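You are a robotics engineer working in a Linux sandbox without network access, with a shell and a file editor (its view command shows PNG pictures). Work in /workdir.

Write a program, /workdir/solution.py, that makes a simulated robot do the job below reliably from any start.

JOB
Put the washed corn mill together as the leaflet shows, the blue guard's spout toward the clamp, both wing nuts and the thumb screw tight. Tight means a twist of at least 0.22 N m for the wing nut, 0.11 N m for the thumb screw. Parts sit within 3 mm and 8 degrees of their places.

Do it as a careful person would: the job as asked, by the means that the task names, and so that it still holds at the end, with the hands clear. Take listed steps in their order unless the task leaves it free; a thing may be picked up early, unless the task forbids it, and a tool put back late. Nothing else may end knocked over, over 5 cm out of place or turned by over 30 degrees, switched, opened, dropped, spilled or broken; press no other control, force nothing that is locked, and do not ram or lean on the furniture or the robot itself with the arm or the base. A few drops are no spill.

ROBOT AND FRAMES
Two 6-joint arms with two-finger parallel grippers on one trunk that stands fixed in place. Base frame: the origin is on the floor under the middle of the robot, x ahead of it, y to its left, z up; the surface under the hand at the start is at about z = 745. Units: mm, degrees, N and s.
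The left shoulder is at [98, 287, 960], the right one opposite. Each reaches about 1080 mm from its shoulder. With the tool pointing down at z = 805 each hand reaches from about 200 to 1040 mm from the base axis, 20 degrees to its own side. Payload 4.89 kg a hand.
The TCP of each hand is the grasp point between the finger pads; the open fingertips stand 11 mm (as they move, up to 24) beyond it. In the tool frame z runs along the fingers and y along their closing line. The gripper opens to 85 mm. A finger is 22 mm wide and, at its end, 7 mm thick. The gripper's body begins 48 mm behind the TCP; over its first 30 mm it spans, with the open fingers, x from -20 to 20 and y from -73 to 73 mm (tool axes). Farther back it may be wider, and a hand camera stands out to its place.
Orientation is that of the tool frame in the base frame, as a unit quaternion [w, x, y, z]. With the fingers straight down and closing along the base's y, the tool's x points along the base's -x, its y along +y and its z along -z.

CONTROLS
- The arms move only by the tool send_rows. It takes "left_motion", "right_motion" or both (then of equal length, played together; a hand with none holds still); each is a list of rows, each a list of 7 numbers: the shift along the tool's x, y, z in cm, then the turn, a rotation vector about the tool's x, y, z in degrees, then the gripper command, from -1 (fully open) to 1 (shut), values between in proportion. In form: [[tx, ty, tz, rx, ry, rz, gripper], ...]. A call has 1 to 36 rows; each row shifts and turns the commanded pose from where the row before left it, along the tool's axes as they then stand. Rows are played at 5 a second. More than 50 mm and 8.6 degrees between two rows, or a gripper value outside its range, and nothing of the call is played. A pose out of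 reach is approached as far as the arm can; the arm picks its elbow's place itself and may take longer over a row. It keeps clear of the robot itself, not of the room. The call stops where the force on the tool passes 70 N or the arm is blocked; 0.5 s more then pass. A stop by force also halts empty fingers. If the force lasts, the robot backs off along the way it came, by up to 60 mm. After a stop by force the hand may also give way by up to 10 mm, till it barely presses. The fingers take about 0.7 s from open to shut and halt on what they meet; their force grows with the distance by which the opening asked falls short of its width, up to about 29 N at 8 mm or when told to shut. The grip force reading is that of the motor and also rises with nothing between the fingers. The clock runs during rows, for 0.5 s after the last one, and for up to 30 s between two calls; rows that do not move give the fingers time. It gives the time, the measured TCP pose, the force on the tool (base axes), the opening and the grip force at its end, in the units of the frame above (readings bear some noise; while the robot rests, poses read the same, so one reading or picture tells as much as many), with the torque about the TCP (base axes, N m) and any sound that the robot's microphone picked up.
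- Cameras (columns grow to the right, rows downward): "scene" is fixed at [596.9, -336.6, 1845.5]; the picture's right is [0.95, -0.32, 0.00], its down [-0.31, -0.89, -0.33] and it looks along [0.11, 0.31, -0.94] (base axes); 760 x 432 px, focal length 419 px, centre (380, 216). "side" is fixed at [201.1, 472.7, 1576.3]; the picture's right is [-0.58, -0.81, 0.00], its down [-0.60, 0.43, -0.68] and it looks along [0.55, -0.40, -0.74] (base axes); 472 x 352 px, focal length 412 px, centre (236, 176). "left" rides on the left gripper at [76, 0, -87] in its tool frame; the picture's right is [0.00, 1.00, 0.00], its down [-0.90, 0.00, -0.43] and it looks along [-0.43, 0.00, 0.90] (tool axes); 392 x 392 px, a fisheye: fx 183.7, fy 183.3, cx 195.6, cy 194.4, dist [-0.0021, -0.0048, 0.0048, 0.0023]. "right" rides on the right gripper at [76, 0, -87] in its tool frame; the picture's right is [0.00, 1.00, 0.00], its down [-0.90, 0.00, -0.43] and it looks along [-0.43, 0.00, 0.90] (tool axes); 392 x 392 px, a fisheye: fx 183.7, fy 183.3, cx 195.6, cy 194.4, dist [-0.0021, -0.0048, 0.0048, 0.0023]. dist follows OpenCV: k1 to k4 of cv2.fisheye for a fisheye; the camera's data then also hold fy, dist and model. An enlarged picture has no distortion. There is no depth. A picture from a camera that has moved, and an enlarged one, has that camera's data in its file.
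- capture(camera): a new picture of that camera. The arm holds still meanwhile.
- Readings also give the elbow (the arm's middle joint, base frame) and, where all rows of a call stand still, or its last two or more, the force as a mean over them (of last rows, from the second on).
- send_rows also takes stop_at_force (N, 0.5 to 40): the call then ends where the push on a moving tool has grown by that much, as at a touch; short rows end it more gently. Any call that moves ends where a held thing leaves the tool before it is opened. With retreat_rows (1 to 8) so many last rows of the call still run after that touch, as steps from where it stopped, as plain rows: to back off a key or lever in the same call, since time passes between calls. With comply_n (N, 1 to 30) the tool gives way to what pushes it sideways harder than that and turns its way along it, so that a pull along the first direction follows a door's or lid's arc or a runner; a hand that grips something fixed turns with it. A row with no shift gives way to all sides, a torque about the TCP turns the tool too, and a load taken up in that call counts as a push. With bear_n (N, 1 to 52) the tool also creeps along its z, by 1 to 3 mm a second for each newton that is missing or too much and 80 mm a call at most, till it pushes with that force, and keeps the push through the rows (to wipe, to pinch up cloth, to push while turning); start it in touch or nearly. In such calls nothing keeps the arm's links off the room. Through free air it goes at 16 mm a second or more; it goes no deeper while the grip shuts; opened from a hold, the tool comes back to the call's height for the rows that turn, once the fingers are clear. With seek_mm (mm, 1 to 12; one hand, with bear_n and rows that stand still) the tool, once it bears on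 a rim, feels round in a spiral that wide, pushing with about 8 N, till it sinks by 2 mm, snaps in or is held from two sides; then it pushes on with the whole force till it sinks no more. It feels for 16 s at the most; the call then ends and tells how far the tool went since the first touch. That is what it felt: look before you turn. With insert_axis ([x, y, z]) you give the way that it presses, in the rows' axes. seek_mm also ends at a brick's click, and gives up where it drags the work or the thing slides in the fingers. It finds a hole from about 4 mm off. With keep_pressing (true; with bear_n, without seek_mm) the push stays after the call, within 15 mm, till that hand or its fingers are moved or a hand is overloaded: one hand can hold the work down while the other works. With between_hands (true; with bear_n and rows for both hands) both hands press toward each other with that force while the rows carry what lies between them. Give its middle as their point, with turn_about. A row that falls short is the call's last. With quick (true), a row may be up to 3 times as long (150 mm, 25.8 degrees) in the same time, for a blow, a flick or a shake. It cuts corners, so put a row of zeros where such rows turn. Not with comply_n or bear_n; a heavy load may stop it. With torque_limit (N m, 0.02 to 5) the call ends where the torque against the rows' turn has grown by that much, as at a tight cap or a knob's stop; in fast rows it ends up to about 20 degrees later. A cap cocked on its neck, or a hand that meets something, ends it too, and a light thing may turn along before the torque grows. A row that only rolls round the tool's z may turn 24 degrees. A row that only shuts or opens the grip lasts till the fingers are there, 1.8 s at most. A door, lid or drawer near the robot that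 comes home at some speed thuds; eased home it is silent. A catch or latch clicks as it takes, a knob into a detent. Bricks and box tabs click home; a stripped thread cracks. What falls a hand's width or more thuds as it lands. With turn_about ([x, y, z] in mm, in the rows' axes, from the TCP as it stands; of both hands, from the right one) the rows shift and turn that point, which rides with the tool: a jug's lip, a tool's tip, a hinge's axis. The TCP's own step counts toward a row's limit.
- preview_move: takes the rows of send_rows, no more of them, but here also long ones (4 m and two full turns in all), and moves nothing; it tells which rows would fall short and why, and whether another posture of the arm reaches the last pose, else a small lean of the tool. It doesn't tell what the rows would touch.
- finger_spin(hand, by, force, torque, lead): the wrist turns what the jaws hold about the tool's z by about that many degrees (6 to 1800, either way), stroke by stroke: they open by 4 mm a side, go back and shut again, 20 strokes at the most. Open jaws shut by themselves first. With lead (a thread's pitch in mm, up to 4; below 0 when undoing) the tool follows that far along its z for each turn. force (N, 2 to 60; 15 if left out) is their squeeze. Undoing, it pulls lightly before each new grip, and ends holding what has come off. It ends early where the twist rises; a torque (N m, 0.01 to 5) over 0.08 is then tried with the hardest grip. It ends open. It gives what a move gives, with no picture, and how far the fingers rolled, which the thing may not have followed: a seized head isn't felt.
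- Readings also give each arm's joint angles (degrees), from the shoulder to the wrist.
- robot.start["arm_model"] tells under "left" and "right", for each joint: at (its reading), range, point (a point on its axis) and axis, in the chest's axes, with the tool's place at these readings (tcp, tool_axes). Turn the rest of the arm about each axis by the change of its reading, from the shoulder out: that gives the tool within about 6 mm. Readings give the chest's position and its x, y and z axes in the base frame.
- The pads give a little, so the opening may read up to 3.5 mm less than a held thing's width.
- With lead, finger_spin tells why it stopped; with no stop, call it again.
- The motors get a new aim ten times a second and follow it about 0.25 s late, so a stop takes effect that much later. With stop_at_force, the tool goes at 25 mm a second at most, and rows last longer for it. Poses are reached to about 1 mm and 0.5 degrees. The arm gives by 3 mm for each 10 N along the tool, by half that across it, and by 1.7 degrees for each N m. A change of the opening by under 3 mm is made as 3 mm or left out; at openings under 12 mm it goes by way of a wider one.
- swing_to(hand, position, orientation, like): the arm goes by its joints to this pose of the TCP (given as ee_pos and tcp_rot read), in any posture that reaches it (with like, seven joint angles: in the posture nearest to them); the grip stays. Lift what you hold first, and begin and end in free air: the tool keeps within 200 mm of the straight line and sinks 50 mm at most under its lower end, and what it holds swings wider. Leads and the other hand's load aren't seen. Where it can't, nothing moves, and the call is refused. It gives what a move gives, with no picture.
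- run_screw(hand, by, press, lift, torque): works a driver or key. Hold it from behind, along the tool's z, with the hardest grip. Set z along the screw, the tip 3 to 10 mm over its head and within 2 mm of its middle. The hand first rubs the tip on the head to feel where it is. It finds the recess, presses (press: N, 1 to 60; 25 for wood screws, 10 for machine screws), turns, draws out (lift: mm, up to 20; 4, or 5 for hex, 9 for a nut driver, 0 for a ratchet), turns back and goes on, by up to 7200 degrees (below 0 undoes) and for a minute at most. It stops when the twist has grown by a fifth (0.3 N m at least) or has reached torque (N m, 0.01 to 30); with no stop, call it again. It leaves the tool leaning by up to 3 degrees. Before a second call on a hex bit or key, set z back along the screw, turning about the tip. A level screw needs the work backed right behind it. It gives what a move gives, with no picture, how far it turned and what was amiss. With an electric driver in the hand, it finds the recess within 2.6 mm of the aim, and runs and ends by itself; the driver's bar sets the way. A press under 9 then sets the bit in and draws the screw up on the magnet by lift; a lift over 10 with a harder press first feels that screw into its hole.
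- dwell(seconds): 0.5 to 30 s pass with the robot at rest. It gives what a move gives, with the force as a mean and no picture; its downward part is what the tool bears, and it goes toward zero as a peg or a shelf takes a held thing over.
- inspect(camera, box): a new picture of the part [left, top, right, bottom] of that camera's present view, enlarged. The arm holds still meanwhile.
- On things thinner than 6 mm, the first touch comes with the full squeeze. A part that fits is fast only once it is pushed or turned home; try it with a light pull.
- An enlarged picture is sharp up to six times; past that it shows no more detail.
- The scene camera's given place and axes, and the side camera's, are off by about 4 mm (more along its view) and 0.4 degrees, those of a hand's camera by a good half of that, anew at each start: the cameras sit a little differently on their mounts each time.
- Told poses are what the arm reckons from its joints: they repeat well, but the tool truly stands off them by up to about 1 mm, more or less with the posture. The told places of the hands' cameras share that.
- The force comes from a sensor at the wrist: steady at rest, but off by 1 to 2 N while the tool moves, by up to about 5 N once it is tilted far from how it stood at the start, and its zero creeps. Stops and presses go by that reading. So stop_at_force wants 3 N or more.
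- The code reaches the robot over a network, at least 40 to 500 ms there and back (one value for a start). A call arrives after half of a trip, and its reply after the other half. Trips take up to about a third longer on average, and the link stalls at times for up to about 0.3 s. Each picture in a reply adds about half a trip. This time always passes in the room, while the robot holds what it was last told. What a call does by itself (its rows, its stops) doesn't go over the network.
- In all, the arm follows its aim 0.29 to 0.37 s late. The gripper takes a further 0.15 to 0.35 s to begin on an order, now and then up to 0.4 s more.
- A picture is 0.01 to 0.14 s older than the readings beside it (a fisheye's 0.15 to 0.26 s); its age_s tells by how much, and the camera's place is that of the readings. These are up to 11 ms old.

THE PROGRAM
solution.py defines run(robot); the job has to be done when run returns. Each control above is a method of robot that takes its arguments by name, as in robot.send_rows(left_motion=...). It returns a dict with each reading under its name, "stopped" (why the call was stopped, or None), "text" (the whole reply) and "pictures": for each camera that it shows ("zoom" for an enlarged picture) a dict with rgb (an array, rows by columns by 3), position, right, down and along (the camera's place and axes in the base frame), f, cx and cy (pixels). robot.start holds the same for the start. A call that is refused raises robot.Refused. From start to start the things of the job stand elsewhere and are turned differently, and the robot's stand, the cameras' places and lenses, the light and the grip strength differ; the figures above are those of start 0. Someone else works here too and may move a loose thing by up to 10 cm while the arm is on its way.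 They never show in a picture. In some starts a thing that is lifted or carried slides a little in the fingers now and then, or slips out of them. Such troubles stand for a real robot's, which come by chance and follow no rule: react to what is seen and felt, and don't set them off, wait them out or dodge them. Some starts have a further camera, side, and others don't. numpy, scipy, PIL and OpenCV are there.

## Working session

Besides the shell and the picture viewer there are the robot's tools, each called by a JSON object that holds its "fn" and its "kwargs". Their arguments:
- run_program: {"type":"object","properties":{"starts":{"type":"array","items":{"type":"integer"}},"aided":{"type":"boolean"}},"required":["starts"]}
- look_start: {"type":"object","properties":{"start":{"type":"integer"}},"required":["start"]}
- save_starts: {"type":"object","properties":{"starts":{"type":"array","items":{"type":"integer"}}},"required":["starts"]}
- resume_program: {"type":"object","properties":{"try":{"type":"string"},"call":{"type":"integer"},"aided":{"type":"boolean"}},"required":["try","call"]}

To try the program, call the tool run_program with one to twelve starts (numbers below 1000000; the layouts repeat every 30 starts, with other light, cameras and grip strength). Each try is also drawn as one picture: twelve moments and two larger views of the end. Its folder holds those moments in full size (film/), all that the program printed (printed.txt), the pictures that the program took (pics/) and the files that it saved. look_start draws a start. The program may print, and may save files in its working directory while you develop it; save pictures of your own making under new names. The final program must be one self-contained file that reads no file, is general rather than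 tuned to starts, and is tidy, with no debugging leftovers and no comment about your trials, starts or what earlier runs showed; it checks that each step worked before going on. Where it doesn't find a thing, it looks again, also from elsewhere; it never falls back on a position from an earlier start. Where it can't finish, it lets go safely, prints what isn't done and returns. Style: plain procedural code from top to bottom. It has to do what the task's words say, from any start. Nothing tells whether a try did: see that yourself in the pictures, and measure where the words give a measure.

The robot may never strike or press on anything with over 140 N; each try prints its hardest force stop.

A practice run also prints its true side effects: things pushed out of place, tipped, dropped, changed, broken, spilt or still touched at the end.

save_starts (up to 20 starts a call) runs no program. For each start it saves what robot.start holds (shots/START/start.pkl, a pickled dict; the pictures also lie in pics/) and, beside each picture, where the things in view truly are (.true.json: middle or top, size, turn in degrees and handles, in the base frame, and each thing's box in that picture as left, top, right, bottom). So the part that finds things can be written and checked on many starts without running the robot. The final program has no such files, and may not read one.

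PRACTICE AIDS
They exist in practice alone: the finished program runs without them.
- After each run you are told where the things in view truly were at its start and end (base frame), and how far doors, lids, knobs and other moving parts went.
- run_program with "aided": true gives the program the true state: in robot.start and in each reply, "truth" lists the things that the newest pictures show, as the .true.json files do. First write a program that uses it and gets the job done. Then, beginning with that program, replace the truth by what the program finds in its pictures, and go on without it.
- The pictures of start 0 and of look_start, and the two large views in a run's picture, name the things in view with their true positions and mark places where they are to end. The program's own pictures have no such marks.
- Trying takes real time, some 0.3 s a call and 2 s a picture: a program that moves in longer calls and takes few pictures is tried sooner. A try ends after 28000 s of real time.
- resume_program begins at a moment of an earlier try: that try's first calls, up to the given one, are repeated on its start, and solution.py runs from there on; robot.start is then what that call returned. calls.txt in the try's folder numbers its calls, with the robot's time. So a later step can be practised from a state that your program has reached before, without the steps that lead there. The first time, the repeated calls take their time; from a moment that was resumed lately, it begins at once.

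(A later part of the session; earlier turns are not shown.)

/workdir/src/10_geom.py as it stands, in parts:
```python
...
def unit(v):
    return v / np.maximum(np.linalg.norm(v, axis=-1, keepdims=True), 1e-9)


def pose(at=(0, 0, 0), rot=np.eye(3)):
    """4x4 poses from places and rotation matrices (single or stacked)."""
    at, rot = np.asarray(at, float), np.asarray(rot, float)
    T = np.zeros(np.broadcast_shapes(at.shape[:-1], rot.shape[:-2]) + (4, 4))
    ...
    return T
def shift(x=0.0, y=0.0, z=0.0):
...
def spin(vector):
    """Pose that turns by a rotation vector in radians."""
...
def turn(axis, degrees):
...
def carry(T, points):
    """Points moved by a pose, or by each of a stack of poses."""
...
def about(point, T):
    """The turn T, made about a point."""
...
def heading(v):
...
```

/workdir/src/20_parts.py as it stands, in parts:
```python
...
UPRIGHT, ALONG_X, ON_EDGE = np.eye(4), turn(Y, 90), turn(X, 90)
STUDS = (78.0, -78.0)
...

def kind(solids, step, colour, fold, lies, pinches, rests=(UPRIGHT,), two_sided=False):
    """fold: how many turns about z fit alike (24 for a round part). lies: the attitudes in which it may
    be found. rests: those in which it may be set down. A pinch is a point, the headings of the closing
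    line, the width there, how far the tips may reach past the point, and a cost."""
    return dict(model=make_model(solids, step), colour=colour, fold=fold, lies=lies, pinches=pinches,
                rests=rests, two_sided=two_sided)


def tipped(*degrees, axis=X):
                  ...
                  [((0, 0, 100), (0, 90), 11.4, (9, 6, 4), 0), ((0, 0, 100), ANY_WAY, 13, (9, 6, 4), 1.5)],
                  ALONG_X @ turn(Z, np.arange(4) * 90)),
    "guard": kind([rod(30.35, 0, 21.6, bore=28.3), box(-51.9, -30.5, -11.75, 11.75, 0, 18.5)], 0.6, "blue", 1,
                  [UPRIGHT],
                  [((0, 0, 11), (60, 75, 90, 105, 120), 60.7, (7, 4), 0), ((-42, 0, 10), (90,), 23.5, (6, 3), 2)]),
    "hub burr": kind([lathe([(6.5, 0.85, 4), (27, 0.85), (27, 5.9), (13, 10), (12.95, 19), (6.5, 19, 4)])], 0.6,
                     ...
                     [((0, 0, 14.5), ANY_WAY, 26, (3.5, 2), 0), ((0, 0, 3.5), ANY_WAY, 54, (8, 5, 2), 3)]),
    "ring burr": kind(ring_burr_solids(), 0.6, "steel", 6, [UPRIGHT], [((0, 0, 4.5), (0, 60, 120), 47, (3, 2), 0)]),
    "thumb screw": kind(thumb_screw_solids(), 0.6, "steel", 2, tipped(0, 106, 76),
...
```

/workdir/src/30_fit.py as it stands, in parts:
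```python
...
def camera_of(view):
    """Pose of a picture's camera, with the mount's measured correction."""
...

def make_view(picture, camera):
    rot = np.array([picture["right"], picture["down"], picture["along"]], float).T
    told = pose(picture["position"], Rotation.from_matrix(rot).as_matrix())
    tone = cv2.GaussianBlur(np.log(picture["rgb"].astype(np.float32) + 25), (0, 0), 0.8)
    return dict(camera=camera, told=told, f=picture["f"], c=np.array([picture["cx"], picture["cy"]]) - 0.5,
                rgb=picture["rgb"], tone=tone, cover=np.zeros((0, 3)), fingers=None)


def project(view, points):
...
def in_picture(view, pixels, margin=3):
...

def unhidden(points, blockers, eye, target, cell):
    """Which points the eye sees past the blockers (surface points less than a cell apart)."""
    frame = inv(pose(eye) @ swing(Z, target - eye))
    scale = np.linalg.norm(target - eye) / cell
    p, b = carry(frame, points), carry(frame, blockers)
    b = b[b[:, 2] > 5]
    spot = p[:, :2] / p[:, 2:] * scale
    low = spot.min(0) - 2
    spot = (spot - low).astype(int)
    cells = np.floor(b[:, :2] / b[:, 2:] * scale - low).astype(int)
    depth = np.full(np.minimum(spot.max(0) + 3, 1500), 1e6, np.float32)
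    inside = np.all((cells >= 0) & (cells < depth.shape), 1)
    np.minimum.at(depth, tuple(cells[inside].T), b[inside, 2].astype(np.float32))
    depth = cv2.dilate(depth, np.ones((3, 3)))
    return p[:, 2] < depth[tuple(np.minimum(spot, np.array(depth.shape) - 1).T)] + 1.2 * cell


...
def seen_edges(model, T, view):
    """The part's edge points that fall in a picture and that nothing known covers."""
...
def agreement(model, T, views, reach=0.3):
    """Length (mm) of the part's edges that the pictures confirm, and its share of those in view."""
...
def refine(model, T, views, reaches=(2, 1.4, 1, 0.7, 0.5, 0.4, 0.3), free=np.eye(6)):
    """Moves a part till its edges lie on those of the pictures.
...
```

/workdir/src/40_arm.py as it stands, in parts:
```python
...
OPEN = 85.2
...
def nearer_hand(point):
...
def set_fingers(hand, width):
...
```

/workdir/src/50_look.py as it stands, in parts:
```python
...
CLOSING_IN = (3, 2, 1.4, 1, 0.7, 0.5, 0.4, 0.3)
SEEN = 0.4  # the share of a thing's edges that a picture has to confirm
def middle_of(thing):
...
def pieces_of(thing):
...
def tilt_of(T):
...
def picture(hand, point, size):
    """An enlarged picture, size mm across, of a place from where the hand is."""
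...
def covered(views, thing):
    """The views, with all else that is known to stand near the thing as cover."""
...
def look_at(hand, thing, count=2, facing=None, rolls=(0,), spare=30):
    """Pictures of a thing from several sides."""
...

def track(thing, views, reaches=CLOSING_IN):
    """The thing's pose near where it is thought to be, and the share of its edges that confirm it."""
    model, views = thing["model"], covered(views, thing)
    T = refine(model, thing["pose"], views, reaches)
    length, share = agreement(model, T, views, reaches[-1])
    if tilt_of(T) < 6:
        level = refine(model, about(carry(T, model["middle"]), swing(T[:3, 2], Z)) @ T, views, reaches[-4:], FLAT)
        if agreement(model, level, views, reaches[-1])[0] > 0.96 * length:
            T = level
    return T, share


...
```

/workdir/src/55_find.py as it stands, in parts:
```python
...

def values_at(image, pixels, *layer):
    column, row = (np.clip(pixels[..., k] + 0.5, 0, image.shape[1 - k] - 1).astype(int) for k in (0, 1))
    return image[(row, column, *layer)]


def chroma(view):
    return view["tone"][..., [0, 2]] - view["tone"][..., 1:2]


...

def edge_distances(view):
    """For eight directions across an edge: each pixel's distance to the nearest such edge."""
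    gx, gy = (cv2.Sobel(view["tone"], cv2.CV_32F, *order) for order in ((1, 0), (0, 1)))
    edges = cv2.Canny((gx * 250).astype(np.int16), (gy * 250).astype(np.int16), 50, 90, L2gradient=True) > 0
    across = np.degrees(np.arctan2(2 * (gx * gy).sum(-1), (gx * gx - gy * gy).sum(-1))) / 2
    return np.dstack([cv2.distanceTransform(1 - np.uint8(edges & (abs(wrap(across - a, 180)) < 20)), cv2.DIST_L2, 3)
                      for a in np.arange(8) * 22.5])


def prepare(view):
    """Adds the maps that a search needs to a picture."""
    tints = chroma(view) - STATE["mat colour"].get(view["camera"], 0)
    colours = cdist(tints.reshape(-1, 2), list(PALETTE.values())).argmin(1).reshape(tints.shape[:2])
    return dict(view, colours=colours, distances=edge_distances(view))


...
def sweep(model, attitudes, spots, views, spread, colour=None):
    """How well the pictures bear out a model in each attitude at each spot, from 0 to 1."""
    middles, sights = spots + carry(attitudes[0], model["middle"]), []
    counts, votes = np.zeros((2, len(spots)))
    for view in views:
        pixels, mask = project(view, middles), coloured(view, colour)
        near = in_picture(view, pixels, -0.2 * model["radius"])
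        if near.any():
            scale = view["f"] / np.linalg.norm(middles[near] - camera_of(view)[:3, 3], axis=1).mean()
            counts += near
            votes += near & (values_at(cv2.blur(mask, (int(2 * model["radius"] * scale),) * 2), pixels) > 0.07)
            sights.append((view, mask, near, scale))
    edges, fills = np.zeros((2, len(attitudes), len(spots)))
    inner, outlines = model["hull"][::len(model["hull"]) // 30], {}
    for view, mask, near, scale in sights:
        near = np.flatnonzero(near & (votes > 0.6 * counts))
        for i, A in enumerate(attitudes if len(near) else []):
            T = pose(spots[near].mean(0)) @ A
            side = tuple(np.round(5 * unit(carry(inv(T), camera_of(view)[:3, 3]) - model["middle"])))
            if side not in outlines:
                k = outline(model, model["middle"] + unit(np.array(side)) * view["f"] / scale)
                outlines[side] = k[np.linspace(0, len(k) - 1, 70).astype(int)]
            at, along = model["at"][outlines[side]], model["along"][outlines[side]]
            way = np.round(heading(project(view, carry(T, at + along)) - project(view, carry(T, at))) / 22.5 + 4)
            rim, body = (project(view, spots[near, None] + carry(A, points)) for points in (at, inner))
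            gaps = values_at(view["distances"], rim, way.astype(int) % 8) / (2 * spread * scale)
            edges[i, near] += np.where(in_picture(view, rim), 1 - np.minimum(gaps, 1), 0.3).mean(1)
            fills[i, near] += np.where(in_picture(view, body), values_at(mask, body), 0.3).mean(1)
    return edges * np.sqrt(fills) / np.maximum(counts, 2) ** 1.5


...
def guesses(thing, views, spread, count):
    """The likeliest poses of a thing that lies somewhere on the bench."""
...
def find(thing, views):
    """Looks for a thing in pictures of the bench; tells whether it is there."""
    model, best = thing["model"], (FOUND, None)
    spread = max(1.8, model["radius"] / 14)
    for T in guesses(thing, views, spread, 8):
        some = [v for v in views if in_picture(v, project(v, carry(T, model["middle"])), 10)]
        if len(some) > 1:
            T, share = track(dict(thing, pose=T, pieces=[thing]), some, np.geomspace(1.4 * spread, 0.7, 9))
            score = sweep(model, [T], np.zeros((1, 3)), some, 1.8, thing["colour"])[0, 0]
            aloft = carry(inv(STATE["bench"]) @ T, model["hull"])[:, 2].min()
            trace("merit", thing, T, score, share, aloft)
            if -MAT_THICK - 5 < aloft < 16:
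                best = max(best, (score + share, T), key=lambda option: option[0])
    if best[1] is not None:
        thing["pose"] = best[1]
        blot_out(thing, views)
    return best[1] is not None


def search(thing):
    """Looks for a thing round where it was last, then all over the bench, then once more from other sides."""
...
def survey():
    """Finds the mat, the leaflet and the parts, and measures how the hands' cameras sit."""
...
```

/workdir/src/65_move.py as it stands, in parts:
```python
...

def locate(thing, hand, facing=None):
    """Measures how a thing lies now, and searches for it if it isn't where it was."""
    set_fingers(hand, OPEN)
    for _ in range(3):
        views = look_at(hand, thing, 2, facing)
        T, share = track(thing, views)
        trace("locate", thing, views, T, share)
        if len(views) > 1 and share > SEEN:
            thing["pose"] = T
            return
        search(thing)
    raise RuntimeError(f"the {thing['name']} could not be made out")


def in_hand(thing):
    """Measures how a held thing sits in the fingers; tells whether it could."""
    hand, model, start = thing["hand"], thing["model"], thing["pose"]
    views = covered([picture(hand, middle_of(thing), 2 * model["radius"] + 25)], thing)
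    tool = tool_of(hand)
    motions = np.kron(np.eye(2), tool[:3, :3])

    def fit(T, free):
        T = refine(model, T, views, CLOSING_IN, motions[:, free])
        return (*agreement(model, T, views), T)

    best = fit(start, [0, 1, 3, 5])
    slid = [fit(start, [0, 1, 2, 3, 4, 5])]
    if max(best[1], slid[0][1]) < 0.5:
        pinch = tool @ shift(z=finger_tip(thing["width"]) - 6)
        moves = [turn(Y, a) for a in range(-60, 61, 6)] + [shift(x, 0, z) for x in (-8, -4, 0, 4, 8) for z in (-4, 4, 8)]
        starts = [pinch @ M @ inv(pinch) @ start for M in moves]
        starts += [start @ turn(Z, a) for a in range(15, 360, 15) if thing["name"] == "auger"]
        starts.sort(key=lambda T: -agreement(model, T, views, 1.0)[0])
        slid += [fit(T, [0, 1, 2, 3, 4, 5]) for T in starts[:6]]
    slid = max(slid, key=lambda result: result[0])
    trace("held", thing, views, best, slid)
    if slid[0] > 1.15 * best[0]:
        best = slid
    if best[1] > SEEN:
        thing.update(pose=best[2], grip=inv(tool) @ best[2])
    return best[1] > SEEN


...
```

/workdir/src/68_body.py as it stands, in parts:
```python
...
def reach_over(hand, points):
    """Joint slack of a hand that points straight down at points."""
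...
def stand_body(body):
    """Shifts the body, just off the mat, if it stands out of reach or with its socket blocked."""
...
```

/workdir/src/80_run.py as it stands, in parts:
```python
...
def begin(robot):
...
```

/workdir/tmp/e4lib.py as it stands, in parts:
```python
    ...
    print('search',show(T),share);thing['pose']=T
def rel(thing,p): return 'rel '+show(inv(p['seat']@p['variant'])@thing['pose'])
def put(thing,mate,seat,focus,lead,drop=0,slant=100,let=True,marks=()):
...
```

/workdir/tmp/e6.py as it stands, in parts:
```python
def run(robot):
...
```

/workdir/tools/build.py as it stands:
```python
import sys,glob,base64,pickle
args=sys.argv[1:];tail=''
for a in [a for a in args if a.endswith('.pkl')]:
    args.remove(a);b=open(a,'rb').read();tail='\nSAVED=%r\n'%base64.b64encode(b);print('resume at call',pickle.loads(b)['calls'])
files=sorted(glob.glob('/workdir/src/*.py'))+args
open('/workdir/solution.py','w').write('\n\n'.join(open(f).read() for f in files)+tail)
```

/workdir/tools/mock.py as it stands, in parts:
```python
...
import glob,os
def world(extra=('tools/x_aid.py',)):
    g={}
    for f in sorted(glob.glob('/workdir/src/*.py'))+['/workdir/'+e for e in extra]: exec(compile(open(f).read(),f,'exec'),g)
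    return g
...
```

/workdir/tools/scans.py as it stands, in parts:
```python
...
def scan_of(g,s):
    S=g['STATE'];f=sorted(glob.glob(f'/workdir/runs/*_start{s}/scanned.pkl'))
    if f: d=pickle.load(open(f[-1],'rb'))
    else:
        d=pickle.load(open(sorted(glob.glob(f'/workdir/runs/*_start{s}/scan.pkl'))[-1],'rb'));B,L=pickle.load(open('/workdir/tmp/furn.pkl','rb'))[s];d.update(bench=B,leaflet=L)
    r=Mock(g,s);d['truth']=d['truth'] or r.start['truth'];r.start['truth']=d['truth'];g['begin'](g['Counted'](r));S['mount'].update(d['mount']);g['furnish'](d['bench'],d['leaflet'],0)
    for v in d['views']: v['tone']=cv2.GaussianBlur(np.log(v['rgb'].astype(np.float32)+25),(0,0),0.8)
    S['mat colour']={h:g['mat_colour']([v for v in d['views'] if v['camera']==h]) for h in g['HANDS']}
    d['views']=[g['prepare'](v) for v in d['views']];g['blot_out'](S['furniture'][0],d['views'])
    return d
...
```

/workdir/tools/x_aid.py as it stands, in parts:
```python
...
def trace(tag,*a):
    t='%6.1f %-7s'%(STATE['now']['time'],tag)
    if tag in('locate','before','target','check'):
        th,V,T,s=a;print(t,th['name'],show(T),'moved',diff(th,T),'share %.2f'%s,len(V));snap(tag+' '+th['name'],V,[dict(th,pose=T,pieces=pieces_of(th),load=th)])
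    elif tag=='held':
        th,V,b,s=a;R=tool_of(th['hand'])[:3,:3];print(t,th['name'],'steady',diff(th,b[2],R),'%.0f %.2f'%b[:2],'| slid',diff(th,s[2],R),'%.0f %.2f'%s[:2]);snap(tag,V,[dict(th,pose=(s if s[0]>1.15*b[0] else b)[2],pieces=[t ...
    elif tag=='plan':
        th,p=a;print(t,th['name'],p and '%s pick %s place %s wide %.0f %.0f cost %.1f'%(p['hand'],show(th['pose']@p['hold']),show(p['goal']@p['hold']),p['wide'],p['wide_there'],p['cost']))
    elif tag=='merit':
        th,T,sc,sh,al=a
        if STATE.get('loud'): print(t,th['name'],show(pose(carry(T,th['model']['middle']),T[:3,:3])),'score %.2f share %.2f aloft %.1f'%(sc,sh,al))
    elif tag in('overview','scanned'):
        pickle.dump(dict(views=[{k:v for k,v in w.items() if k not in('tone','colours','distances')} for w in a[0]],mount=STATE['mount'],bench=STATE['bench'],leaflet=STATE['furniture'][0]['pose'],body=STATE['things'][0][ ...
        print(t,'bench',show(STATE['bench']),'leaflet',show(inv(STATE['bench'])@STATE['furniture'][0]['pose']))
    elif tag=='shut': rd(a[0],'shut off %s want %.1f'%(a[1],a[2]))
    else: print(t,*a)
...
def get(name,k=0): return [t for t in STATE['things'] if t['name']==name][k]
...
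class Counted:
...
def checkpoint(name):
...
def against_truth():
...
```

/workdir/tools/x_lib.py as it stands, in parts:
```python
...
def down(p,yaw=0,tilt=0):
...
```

View /workdir/tmp/a.png

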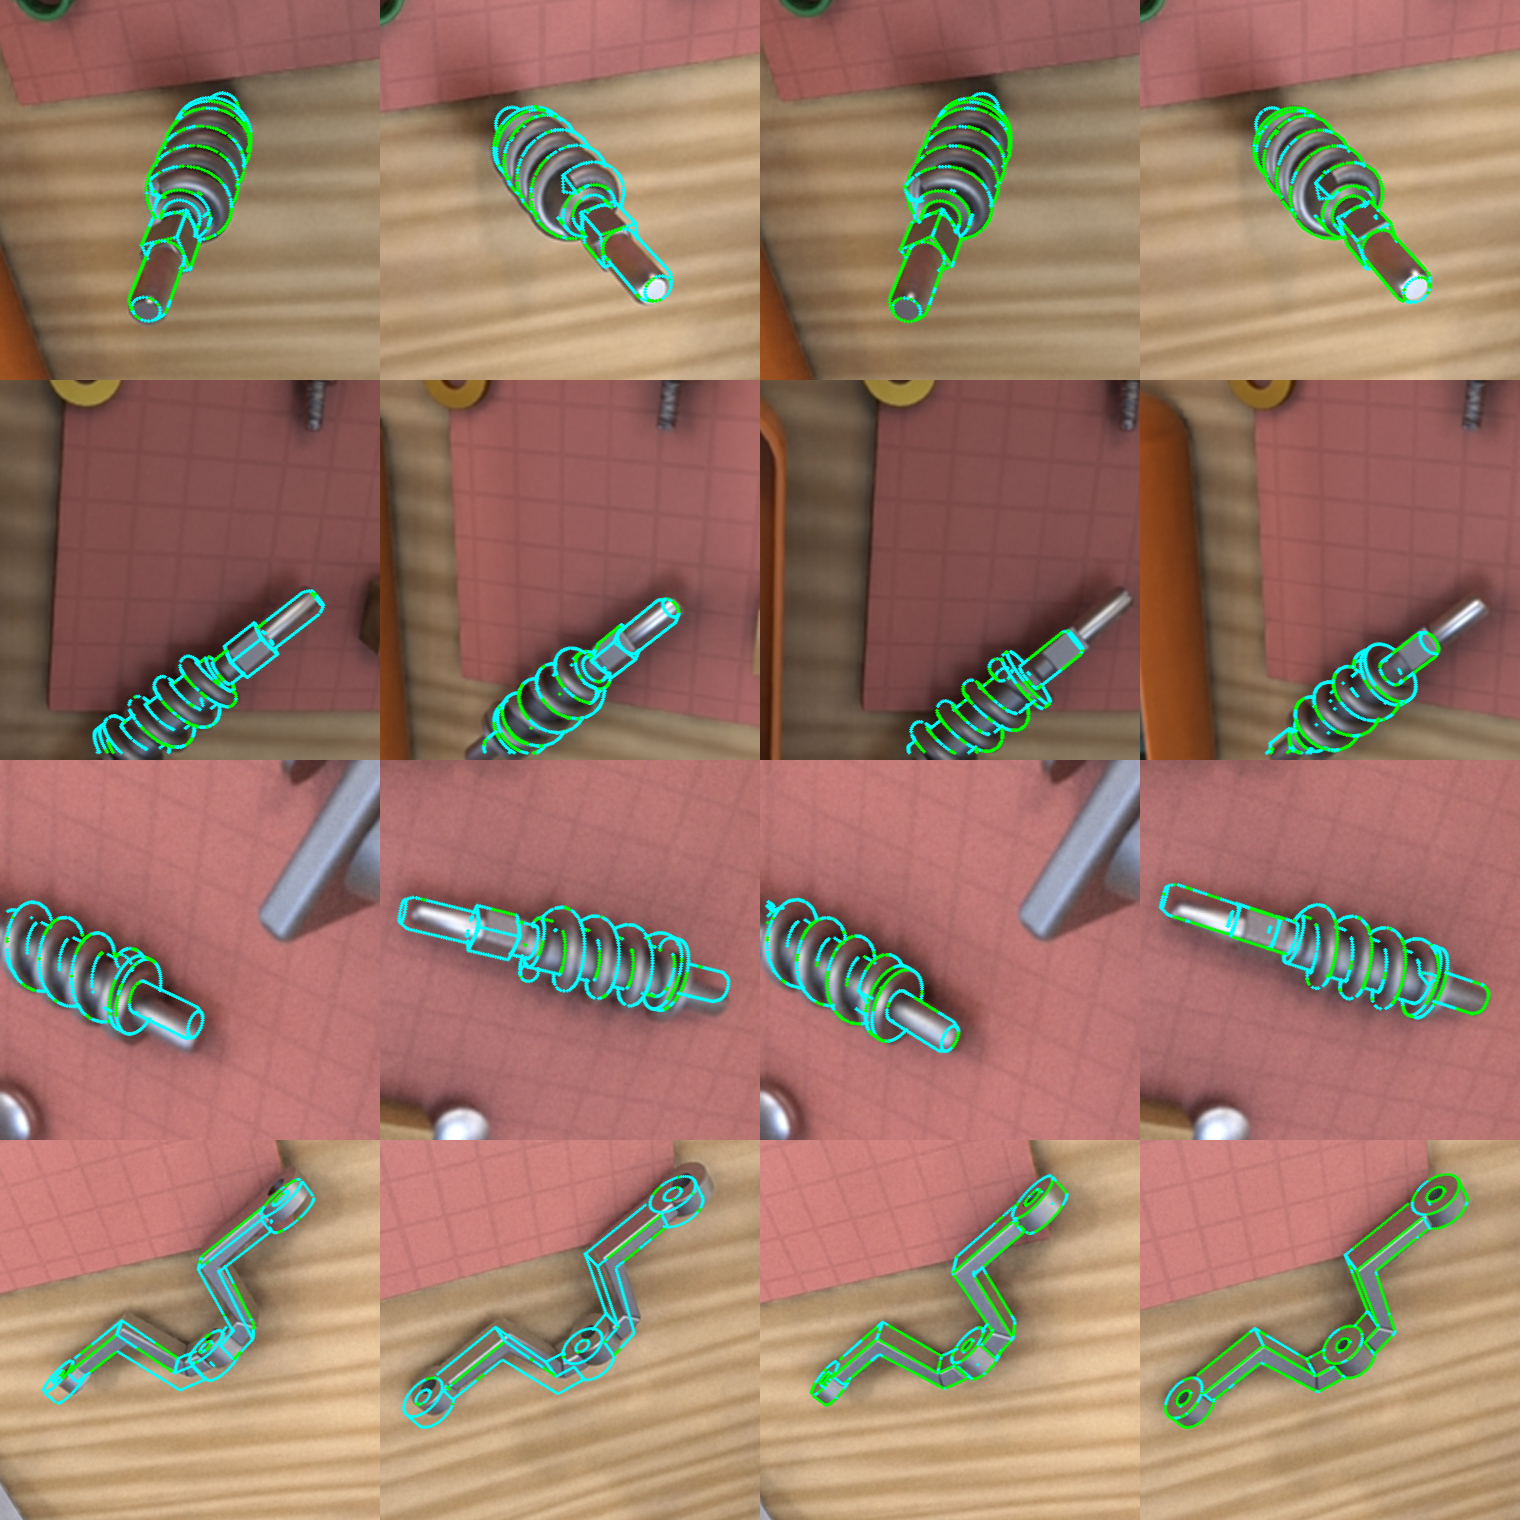

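```bash
cd /workdir && python3 - <<'EOF'
p='src/55_find.py';s=open(p).read()
s=s.replace('''pixels) > 0.07)''','''pixels) > least)''').replace('''    counts, votes = np.zeros((2, len(spots)))
''','''    (counts, votes), least = np.zeros((2, len(spots))), min(0.07, 1.6 / model["radius"])
''')
open(p,'w').write(s)
EOF
cat > tmp/f6.py <<'EOF'
from scans import *
g=world(); globals().update(g)
def shaken(model,T,views,size,N=250,rounds=7):
    rng=np.random.default_rng(0)
    for spread in np.geomspace(size,0.9,rounds):
        moves=rng.normal(size=(N,6))*spread*[.6,.6,.6,1,1,1]
        moves[0]=0
        poses=T@about(model['middle'],pose(moves[:,:3])@spin(moves[:,3:]/model['radius']));score=np.zeros(N)
        for v in views:
            k=seen_edges(model,T,v)
            if len(k)<5: continue
            k=k[np.linspace(0,len(k)-1,100).astype(int)];at,along=model['at'][k],model['along'][k]
            scale=v['f']/np.linalg.norm(T[:3,3]-camera_of(v)[:3,3])
            way=np.round(heading(project(v,carry(T,at+along))-project(v,carry(T,at)))/22.5+4).astype(int)%8
            score+=np.exp(-values_at(v['distances'],project(v,carry(poses,at)),way)/(spread*scale)).mean(1)
        m=moves[np.argsort(-score)[:8]].mean(0);T=T@about(model['middle'],pose(m[:3])@spin(m[3:]/model['radius']))
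    return T
for s in [int(a) for a in sys.argv[1:]]:
    d=scan_of(g,s);t=get('auger');M=t['model'];m=np.array([u['centre'] for u in d['truth'] if u['name']=='auger'][0]);V=[v for v in d['views'] if in_picture(v,project(v,m),10)]
    for lies,div in ((3,14),(6,22)):
        t['lies']=[UPRIGHT,*ALONG_X@turn(Z,np.arange(lies)*360/lies)];spread=M['radius']/div;t0=time.time();G=guesses(t,V,spread,5);t1=time.time()
        for mode in ('plain','shake','phases'):
            R=[];t2=time.time()
            for T0 in G:
                for a in (range(0,360,45) if mode=='phases' else [0]):
                    T=T0@turn(Z,a)
                    if mode=='shake': T=shaken(M,T,V,spread*1.2)
                    T,sh=track(dict(t,pose=T,pieces=[t]),V,np.geomspace(2 if mode=='shake' else 1.0*spread,.7,9));R.append((sh+sweep(M,[T],np.zeros((1,3)),V,1.8,'steel')[0,0],sh,T))
            b=max(R,key=lambda r:r[0]);T=b[2]
            print(s,lies,mode,'%.1f+%.1fs'%(t1-t0,time.time()-t2),carry(T,M['middle'])-m,'%.0f %.0f'%(heading(T[:3,2]),tilt_of(T)),'%.2f %.2f'%b[:2],flush=True)
EOF
(./py tmp/f6.py 3 8 19 > tmp/o1.txt 2>&1 &) ; ./py tmp/f6.py 0 2 7 > tmp/o2.txt 2>&1; sleep 8; cat tmp/o1.txt tmp/o2.txt
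```

```text
3 3 plain 8.3+0.9s [-2.95 -2.18 -2.62] -93 95 0.69 0.28
3 3 shake 8.3+1.6s [-3.15 -0.38  0.15] -95 90 0.81 0.35
3 3 phases 8.3+6.6s [-1.34 -0.4  -0.34] -93 90 0.87 0.38
3 6 plain 32.7+0.3s [-2.32 -0.17 -0.65] -94 91 0.88 0.37
3 6 shake 32.7+0.6s [-1.32 -0.39 -0.36] -93 90 0.86 0.38
3 6 phases 32.7+2.5s [-2.32 -0.17 -0.65] -94 91 0.88 0.37
8 3 plain 14.1+0.9s [ 18.79 -20.16  -4.71] -44 97 0.70 0.30
8 3 shake 14.1+1.9s [-2.   -1.28 -0.61] 138 90 0.77 0.32
8 3 phases 14.1+7.5s [-2.58  0.24 -1.68] 137 86 0.84 0.35
8 6 plain 78.3+1.0s [-2.1   0.75 -1.95] 138 87 0.81 0.34
8 6 shake 78.3+2.0s [-1.66  0.66 -0.18] 136 90 0.87 0.35
8 6 phases 78.3+7.6s [-2.1   0.75 -1.95] 138 87 0.81 0.34
19 3 plain 13.5+1.8s [ 0.17  1.06 -1.98] 0 88 0.69 0.32
19 3 shake 13.5+4.1s [-0.03 -0.26 -0.6 ] 3 90 0.80 0.38
19 3 phases 13.5+16.2s [-0.03 -0.27 -0.63] 3 90 0.80 0.38
19 6 plain 58.9+2.0s [-0.03 -0.26 -0.61] 3 90 0.80 0.38
19 6 shake 58.9+4.2s [-0.03 -0.26 -0.61] 3 90 0.80 0.38
19 6 phases 58.9+16.2s [-0.03 -0.26 -0.61] 3 90 0.80 0.38
0 3 plain 12.8+1.0s [-0.7  -0.11  0.68] 89 91 1.14 0.54
0 3 shake 12.8+2.1s [-0.64 -0.24  0.55] 89 91 1.12 0.52
0 3 phases 12.8+8.0s [-0.85  0.14  0.61] 89 91 1.15 0.54
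0 6 plain 63.2+1.0s [-0.85  0.14  0.6 ] 89 91 1.15 0.54
0 6 shake 63.2+2.1s [-0.86  0.15  0.61] 89 91 1.15 0.55
0 6 phases 63.2+8.2s [-0.66 -0.05  0.59] 89 91 1.17 0.55
2 3 plain 12.1+1.5s [0.84 0.8  1.59] -107 89 0.89 0.40
2 3 shake 12.1+2.8s [0.84 0.83 1.68] -108 89 0.88 0.40
2 3 phases 12.1+12.3s [1.06 0.7  0.62] -107 90 1.03 0.47
2 6 plain 63.9+1.4s [1.05 0.66 0.69] -107 90 1.02 0.46
2 6 shake 63.9+3.0s [1.08 0.71 0.63] -107 90 1.02 0.46
2 6 phases 63.9+11.3s [1.06 0.68 0.62] -107 90 1.02 0.46
7 3 plain 9.1+1.1s [ 4.21 -6.52 -1.87] 129 85 0.61 0.25
7 3 shake 9.1+2.0s [ 0.58 -0.71 -0.25] 129 90 0.75 0.33
7 3 phases 9.1+8.5s [ 1.58 -3.21  0.38] 130 88 0.61 0.26
7 6 plain 47.3+0.9s [ 0.44 -0.84 -0.51] 128 89 0.84 0.37
7 6 shake 47.3+2.0s [ 0.62 -0.76 -0.12] 129 90 0.83 0.37
7 6 phases 47.3+8.6s [ 0.42 -0.83 -0.57] 128 89 0.84 0.37
```

```bash
cd /workdir && python3 - <<'EOF'
p='src/55_find.py';s=open(p).read()
a=s.index('def values_at(');b=s.index('def chroma(');va=s[a:b];s=s[:a]+s[b:]
a=s.index('def edge_distances(');b=s.index('def prepare(');ed=s[a:b];s=s[:a]+s[b:]
s=s.replace('''    return dict(view, colours=colours, distances=edge_distances(view))''','''    return dict(view, colours=colours)''').replace('"""Adds the maps that a search needs to a picture."""','"""A picture with a map of its colours."""')
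s=s.replace('''            at, along = model["at"][outlines[side]], model["along"][outlines[side]]
            way = np.round(heading(project(view, carry(T, at + along)) - project(view, carry(T, at))) / 22.5 + 4)
            rim, body = (project(view, spots[near, None] + carry(A, points)) for points in (at, inner))
            gaps = values_at(view["distances"], rim, way.astype(int) % 8) / (2 * spread * scale)
            edges[i, near] += np.where(in_picture(view, rim), 1 - np.minimum(gaps, 1), 0.3).mean(1)
''','''            edges[i, near] += closeness(model, outlines[side], T, pose(spots[near]) @ A, view, spread)
            body = project(view, spots[near, None] + carry(A, inner))
''')
s=s.replace('''            T, share = track(dict(thing, pose=T, pieces=[thing]), some, np.geomspace(1.4 * spread, 0.7, 9))
''','''            T, share = track(dict(thing, pose=T, pieces=[thing]), some, CLOSING_IN[1:5], 1.3 * spread)
''')
open(p,'w').write(s)
p='src/30_fit.py';s=open(p).read()
ed=ed.replace('def edge_distances(view):','def edge_distances(tone):').replace('view["tone"]','tone')
s=s.replace('def make_view(',ed+'def make_view(').replace('tone=tone, cover','tone=tone, distances=edge_distances(tone), cover')
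s=s.replace('def unhidden(',va+'def unhidden(')
s+='''

def closeness(model, k, T, poses, view, spread):
    """How near (0 to 1) the edge points k come to a picture's edges, at each of some poses much like T."""
    at, along = model["at"][k], model["along"][k]
    scale = view["f"] / np.linalg.norm(carry(T, model["middle"]) - camera_of(view)[:3, 3])
    way = np.round(heading(project(view, carry(T, at + along)) - project(view, carry(T, at))) / 22.5 + 4).astype(int)
    pixels = project(view, carry(poses, at))
    gaps = values_at(view["distances"], pixels, way % 8) / (spread * scale)
    return np.where(in_picture(view, pixels), np.exp(-gaps), 0.3).mean(-1)


def jiggle(model, T, views, size):
    """Draws a pose that is about size mm off toward the pictures' edges, by random trials that close in."""
    chance = np.random.default_rng(0)
    for spread in np.geomspace(size, 0.9, 7):
        moves = chance.normal(size=(250, 6)) * spread * np.repeat([0.6, 1 / model["radius"]], 3)
        poses, scores = T @ about_middle(model, moves), np.zeros(len(moves))
        for view in views:
            k = seen_edges(model, T, view)
            if len(k):
                scores += closeness(model, k[::len(k) // 80 + 1], T, poses, view, spread)
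        T = T @ about_middle(model, moves[np.argsort(-scores)[:8]].mean(0))
    return T


def about_middle(model, moves):
    return about(model["middle"], pose(moves[..., :3]) @ spin(moves[..., 3:]))
'''
open(p,'w').write(s)
p='src/50_look.py';s=open(p).read()
s=s.replace('def track(thing, views, reaches=CLOSING_IN):','def track(thing, views, reaches=CLOSING_IN, off=0):').replace('''    T = refine(model, thing["pose"], views, reaches)
''','''    T = refine(model, jiggle(model, thing["pose"], views, off) if off else thing["pose"], views, reaches)
''')
open(p,'w').write(s)
p='tools/scans.py';s=open(p).read()
s=s.replace("(0,0),0.8)\n","(0,0),0.8);v['distances']=g['edge_distances'](v['tone'])\n");open(p,'w').write(s)
EOF
(./py tmp/f2.py 11 19 3 0 > tmp/o1.txt 2>&1 &) ; ./py tmp/f2.py 7 17 8 2 > tmp/o2.txt 2>&1; sleep 1; cat tmp/o1.txt tmp/o2.txt
```

```text
Still running in the background as job /tmp/bash_jobs.1000/e1c6406c1373 (pid 3685).
```

```bash
cd /workdir && cat tmp/o1.txt tmp/o2.txt
./py -c "
import cProfile,pstats,sys
sys.argv=['x','13']
cProfile.run(open('tmp/f2.py').read(),'tmp/prof')
pstats.Stats('tmp/prof').sort_stats('tottime').print_stats(12)" | tail -20 | cut -c1-150
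```

```text
11 170s body 1/0 | hoppe 0/91 | yoke 1/0 | auger 1/0 | guard 1/0 | hub b 1/0 | ring  1/0 | thumb 99/104 | wing  1/0 | wing  1/41 | cup 1/0 | thrus 1/0 | sleev 1/0 | sleev 1/90 | sprin 2/7 | washe 1/0 | washe 1/0
      bod 113:28 hop 130:0 yok 117:37 aug 125:42 gua 148:0 hub 155:0 rin 130:0 thu 108:0 win 107:0 win 71:45 cup 120:0 thr 148:115 sle 158:0 sle 142:0 spr 124:44 was 146:53 was 143:54
19 178s body 1/0 | hoppe 1/91 | yoke 1/0 | auger 1/90 | guard 1/0 | hub b 1/0 | ring  2/0 | thumb 99/103 | wing  1/42 | wing  1/0 | cup 1/38 | thrus 1/0 | sleev 1/89 | sleev 1/0 | sprin 2/0 | washe 1/8 | washe 1/0
      bod 113:22 hop 123:0 yok 109:27 aug 78:30 gua 130:0 hub 147:0 rin 122:0 thu 113:75 win 90:58 win 80:58 cup 117:0 thr 166:90 sle 145:0 sle 140:0 spr 127:0 was 123:0 was 122:0
3 152s body 1/0 | hoppe 1/90 | yoke 1/4 | auger 4/90 | guard 2/0 | hub b 2/0 | ring  2/0 | thumb 99/102 | wing  1/0 | wing  2/0 | cup 1/0 | thrus 1/0 | sleev 2/0 | sleev 3/7 | sprin 4/14 | washe 1/0 | washe 2/0
      bod 103:19 hop 125:0 yok 118:35 aug 76:0 gua 136:0 hub 147:0 rin 122:0 thu 91:68 win 102:0 win 101:0 cup 124:0 thr 156:66 sle 152:0 sle 139:0 spr 112:0 was 122:0 was 117:0
0 234s body 2/0 | hoppe 2/91 | yoke 3/0 | auger 1/91 | guard 1/0 | hub b 3/0 | ring  2/17 | thumb 99/104 | wing  2/0 | wing  3/0 | cup 2/0 | thrus 1/0 | sleev 2/2 | sleev 2/93 | sprin 1/0 | washe 1/0 | washe 4/11
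      bod 111:0 hop 130:0 yok 96:48 aug 105:0 gua 147:0 hub 121:76 rin 105:0 thu 104:70 win 87:47 win 82:47 cup 112:0 thr 174:98 sle 158:57 sle 129:57 spr 121:58 was 142:58 was 92:56
7 180s body 1/0 | hoppe 1/91 | yoke 2/4 | auger 1/90 | guard 1/0 | hub b 3/0 | ring  1/0 | thumb 99/104 | wing  1/0 | wing  1/44 | cup 2/0 | thrus 1/0 | sleev 1/0 | sleev 1/0 | sprin 3/9 | washe 1/14 | washe 2/0
      bod 109:0 hop 120:0 yok 145:41 aug 72:43 gua 152:0 hub 136:0 rin 121:0 thu 105:0 win 91:49 win 81:50 cup 114:0 thr 148:64 sle 167:0 sle 133:0 spr 106:0 was 123:58 was 116:58
17 181s body 1/0 | hoppe 1/90 | yoke 0/95 | auger 2/0 | guard 0/0 | hub b 1/0 | ring  1/0 | thumb 99/103 | wing  0/0 | wing  1/0 | cup 0/0 | thrus 1/0 | sleev 1/0 | sleev 0/0 | sprin 1/6 | washe 1/0 | washe 1/0
      bod 122:24 hop 140:0 yok 122:29 aug 105:29 gua 150:0 hub 148:0 rin 139:0 thu 105:70 win 113:0 win 102:45 cup 139:0 thr 159:98 sle 157:0 sle 159:0 spr 136:65 was 140:0 was 134:0
8 181s body 2/0 | hoppe 2/91 | yoke 2/4 | auger 2/89 | guard 2/0 | hub b 2/0 | ring  2/0 | thumb 99/104 | wing  2/0 | wing  2/0 | cup 2/43 | thrus 2/0 | sleev 2/0 | sleev 1/91 | sprin 4/6 | washe 2/10 | washe 2/0
      bod 124:24 hop 114:0 yok 103:39 aug 72:0 gua 126:0 hub 141:0 rin 126:0 thu 111:0 win 92:50 win 82:50 cup 86:0 thr 145:114 sle 146:0 sle 140:0 spr 115:76 was 150:0 was 136:0
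2 187s body 2/0 | hoppe 2/91 | yoke 1/0 | auger 1/92 | guard 1/0 | hub b 2/0 | ring  1/0 | thumb 99/104 | wing  1/0 | wing  2/0 | cup 2/177 | thrus 1/0 | sleev 2/0 | sleev 2/0 | sprin 1/0 | washe 1/0 | washe 1/0
      bod 100:25 hop 117:0 yok 121:39 aug 86:46 gua 124:0 hub 156:0 rin 123:0 thu 116:0 win 104:51 win 98:51 cup 97:0 thr 129:87 sle 136:0 sle 133:0 spr 133:0 was 142:59 was 125:59
         21092223 function calls (21075281 primitive calls) in 166.881 seconds

   Ordered by: internal time
   List reduced from 2426 to 12 due to restriction <12>

   ncalls  tottime  percall  cumtime  percall filename:lineno(function)
   613022   28.934    0.000   29.874    0.000 /workdir/src/10_geom.py:49(carry)
    13998   27.000    0.002   57.589    0.004 /workdir/src/30_fit.py:43(unhidden)
   234622   20.810    0.000   37.429    0.000 /workdir/src/30_fit.py:28(project)
   110291   17.916    0.000   22.676    0.000 /workdir/src/30_fit.py:38(values_at)
   370134   13.319    0.000   13.319    0.000 {method 'reduce' of 'numpy.ufunc' objects}
    13998   11.319    0.001   11.319    0.001 {method 'at' of 'numpy.ufunc' objects}
      286    8.927    0.031  138.813    0.485 /workdir/src/55_find.py:56(sweep)
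    54408    4.350    0.000   60.466    0.001 /workdir/src/30_fit.py:161(closeness)
   119581    2.957    0.000    3.819    0.000 /workdir/src/30_fit.py:33(in_picture)
   330873    1.888    0.000    4.760    0.000 /workdir/src/30_fit.py:39(<genexpr>)
   379410    1.804    0.000    1.804    0.000 {method 'astype' of 'numpy.ndarray' objects}
    11567    1.675    0.000   57.587    0.005 /workdir/src/30_fit.py:72(outline)
```

```bash
cd /workdir && python3 - <<'EOF'
p='src/55_find.py';s=open(p).read()
s=s.replace('''inner, outlines = model["hull"][::len(model["hull"]) // 30], {}''','''inner, outlines = model["hull"][::len(model["hull"]) // 30], model.setdefault("outlines", {})''')
s=s.replace('''side = tuple(np.round(5 * unit(''','''side = tuple(np.round(6 * unit(''')
open(p,'w').write(s)
p='src/65_move.py';s=open(p).read()
a=s.index('def locate(');b=s.index('def in_hand(')
s=s[:a]+'''def recognise(thing, views):
    """The thing's pose near where it is thought to be, or one that looks much alike; and the share seen."""
    model, middle, found = thing["model"], thing["model"]["middle"], []
    for other in [UPRIGHT, *thing["mistakes"]]:
        guess = dict(thing, pose=thing["pose"] @ about(middle, other), pieces=pieces_of(thing))
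        T, share = track(guess, views, CLOSING_IN[1:], 2.5)
        length = agreement(model, T, covered(views, guess))[0]
        found.append((length * (1 - 0.25 / max(share, 0.05)) * (0.9 if found else 1), T, share))
        trace("option", thing, T, length, share)
    return max(found, key=lambda option: option[0])[1:]


def locate(thing, hand, facing=None):
    """Measures how a thing lies now, and searches for it if it isn't where it was."""
    set_fingers(hand, OPEN)
    for attempt in range(5):
        views = look_at(hand, thing, 2, facing)
        T, share = recognise(thing, views)
        trace("locate", thing, views, T, share)
        if len(views) > 1 and share > SEEN:
            thing.update({"pose": T, "not at": []})
            return
        if attempt > 1:
            thing["not at"] = thing["not at"] + [middle_of(thing)]
        if not search(thing):
            break
        if reach_over(hand, middle_of(thing)) < 5:
            hand, facing = nearer_hand(middle_of(thing)), None
    raise RuntimeError(f"the {thing['name']} could not be found")


'''+s[b:]
open(p,'w').write(s)
p='src/20_parts.py';s=open(p).read()
s=s.replace('''def kind(solids, step, colour, fold, lies, pinches, rests=(UPRIGHT,), two_sided=False):''','''def kind(solids, step, colour, fold, lies, pinches, rests=(UPRIGHT,), two_sided=False, mistakes=()):''')
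s=s.replace('''be found. rests: those in which it may be set down. A pinch''','''be found. rests: those in which it may be set down. mistakes: turns that hardly change its looks. A pinch''').replace("rests=rests, two_sided=two_sided)","rests=rests, two_sided=two_sided, mistakes=mistakes)")
s=s.replace('''                  ALONG_X @ turn(Z, np.arange(4) * 90)),''','''                  ALONG_X @ turn(Z, np.arange(4) * 90), mistakes=tipped(60, 120, 180, 240, 300, axis=Z)),''')
s=s.replace('''((-42, 0, 10), (90,), 23.5, (6, 3), 2)]),''','''((-42, 0, 10), (90,), 23.5, (6, 3), 2)],
                  mistakes=tipped(180)),''').replace('''47, (3, 2), 0)]),''','''47, (3, 2), 0)],
                      mistakes=tipped(180)),''')
open(p,'w').write(s)
p='tools/x_aid.py';s=open(p).read()
s=s.replace("    elif tag=='merit':","""    elif tag=='option':
        if len(a[0]['mistakes'])==1: print(t,'tilt %.0f length %.0f share %.2f'%(tilt_of(a[1]),a[2],a[3]))
    elif tag=='furniture': pass
    elif tag=='merit':""")
open(p,'w').write(s)
p='tmp/e4lib.py';s=open(p).read();s=s[s.index('def rel('):];open(p,'w').write(s)
EOF
cat > tmp/e4.py <<'EOF'
def run(robot):
    begin(Counted(robot));survey();against_truth()
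    a=get('auger');b=get('body')
    stand_body(b)
    checkpoint('auger')
    put(a,b,shift(z=3),((0,0,87),40),88,7)
    checkpoint('ring')
    put(get('ring burr'),b,shift(z=85),((0,0,87),40),54)
    checkpoint('hub')
    put(get('hub burr'),a,shift(z=91),((0,0,112),28),44)
    checkpoint('guard')
    put(get('guard'),b,shift(z=85),((0,0,87),50),54)
    checkpoint('thrust')
    put(get('thrust ring'),a,shift(z=110),((0,0,122),20),25)
    checkpoint('spring')
    put(get('spring'),a,shift(z=116),((0,0,125),18),19)
    checkpoint('cup')
    put(get('cup'),a,shift(z=130),((0,0,130),15),5)
    checkpoint('sleeves')
    for k,y in enumerate(STUDS): put(get('sleeve',k),b,shift(0,y,85),((0,y,130),22),60,20)
    checkpoint('yoke')
EOF
./py tools/build.py tools/x_aid.py tmp/e4lib.py tmp/e4.py && ./py -c "import solution" && echo ok
```

```text
ok
```

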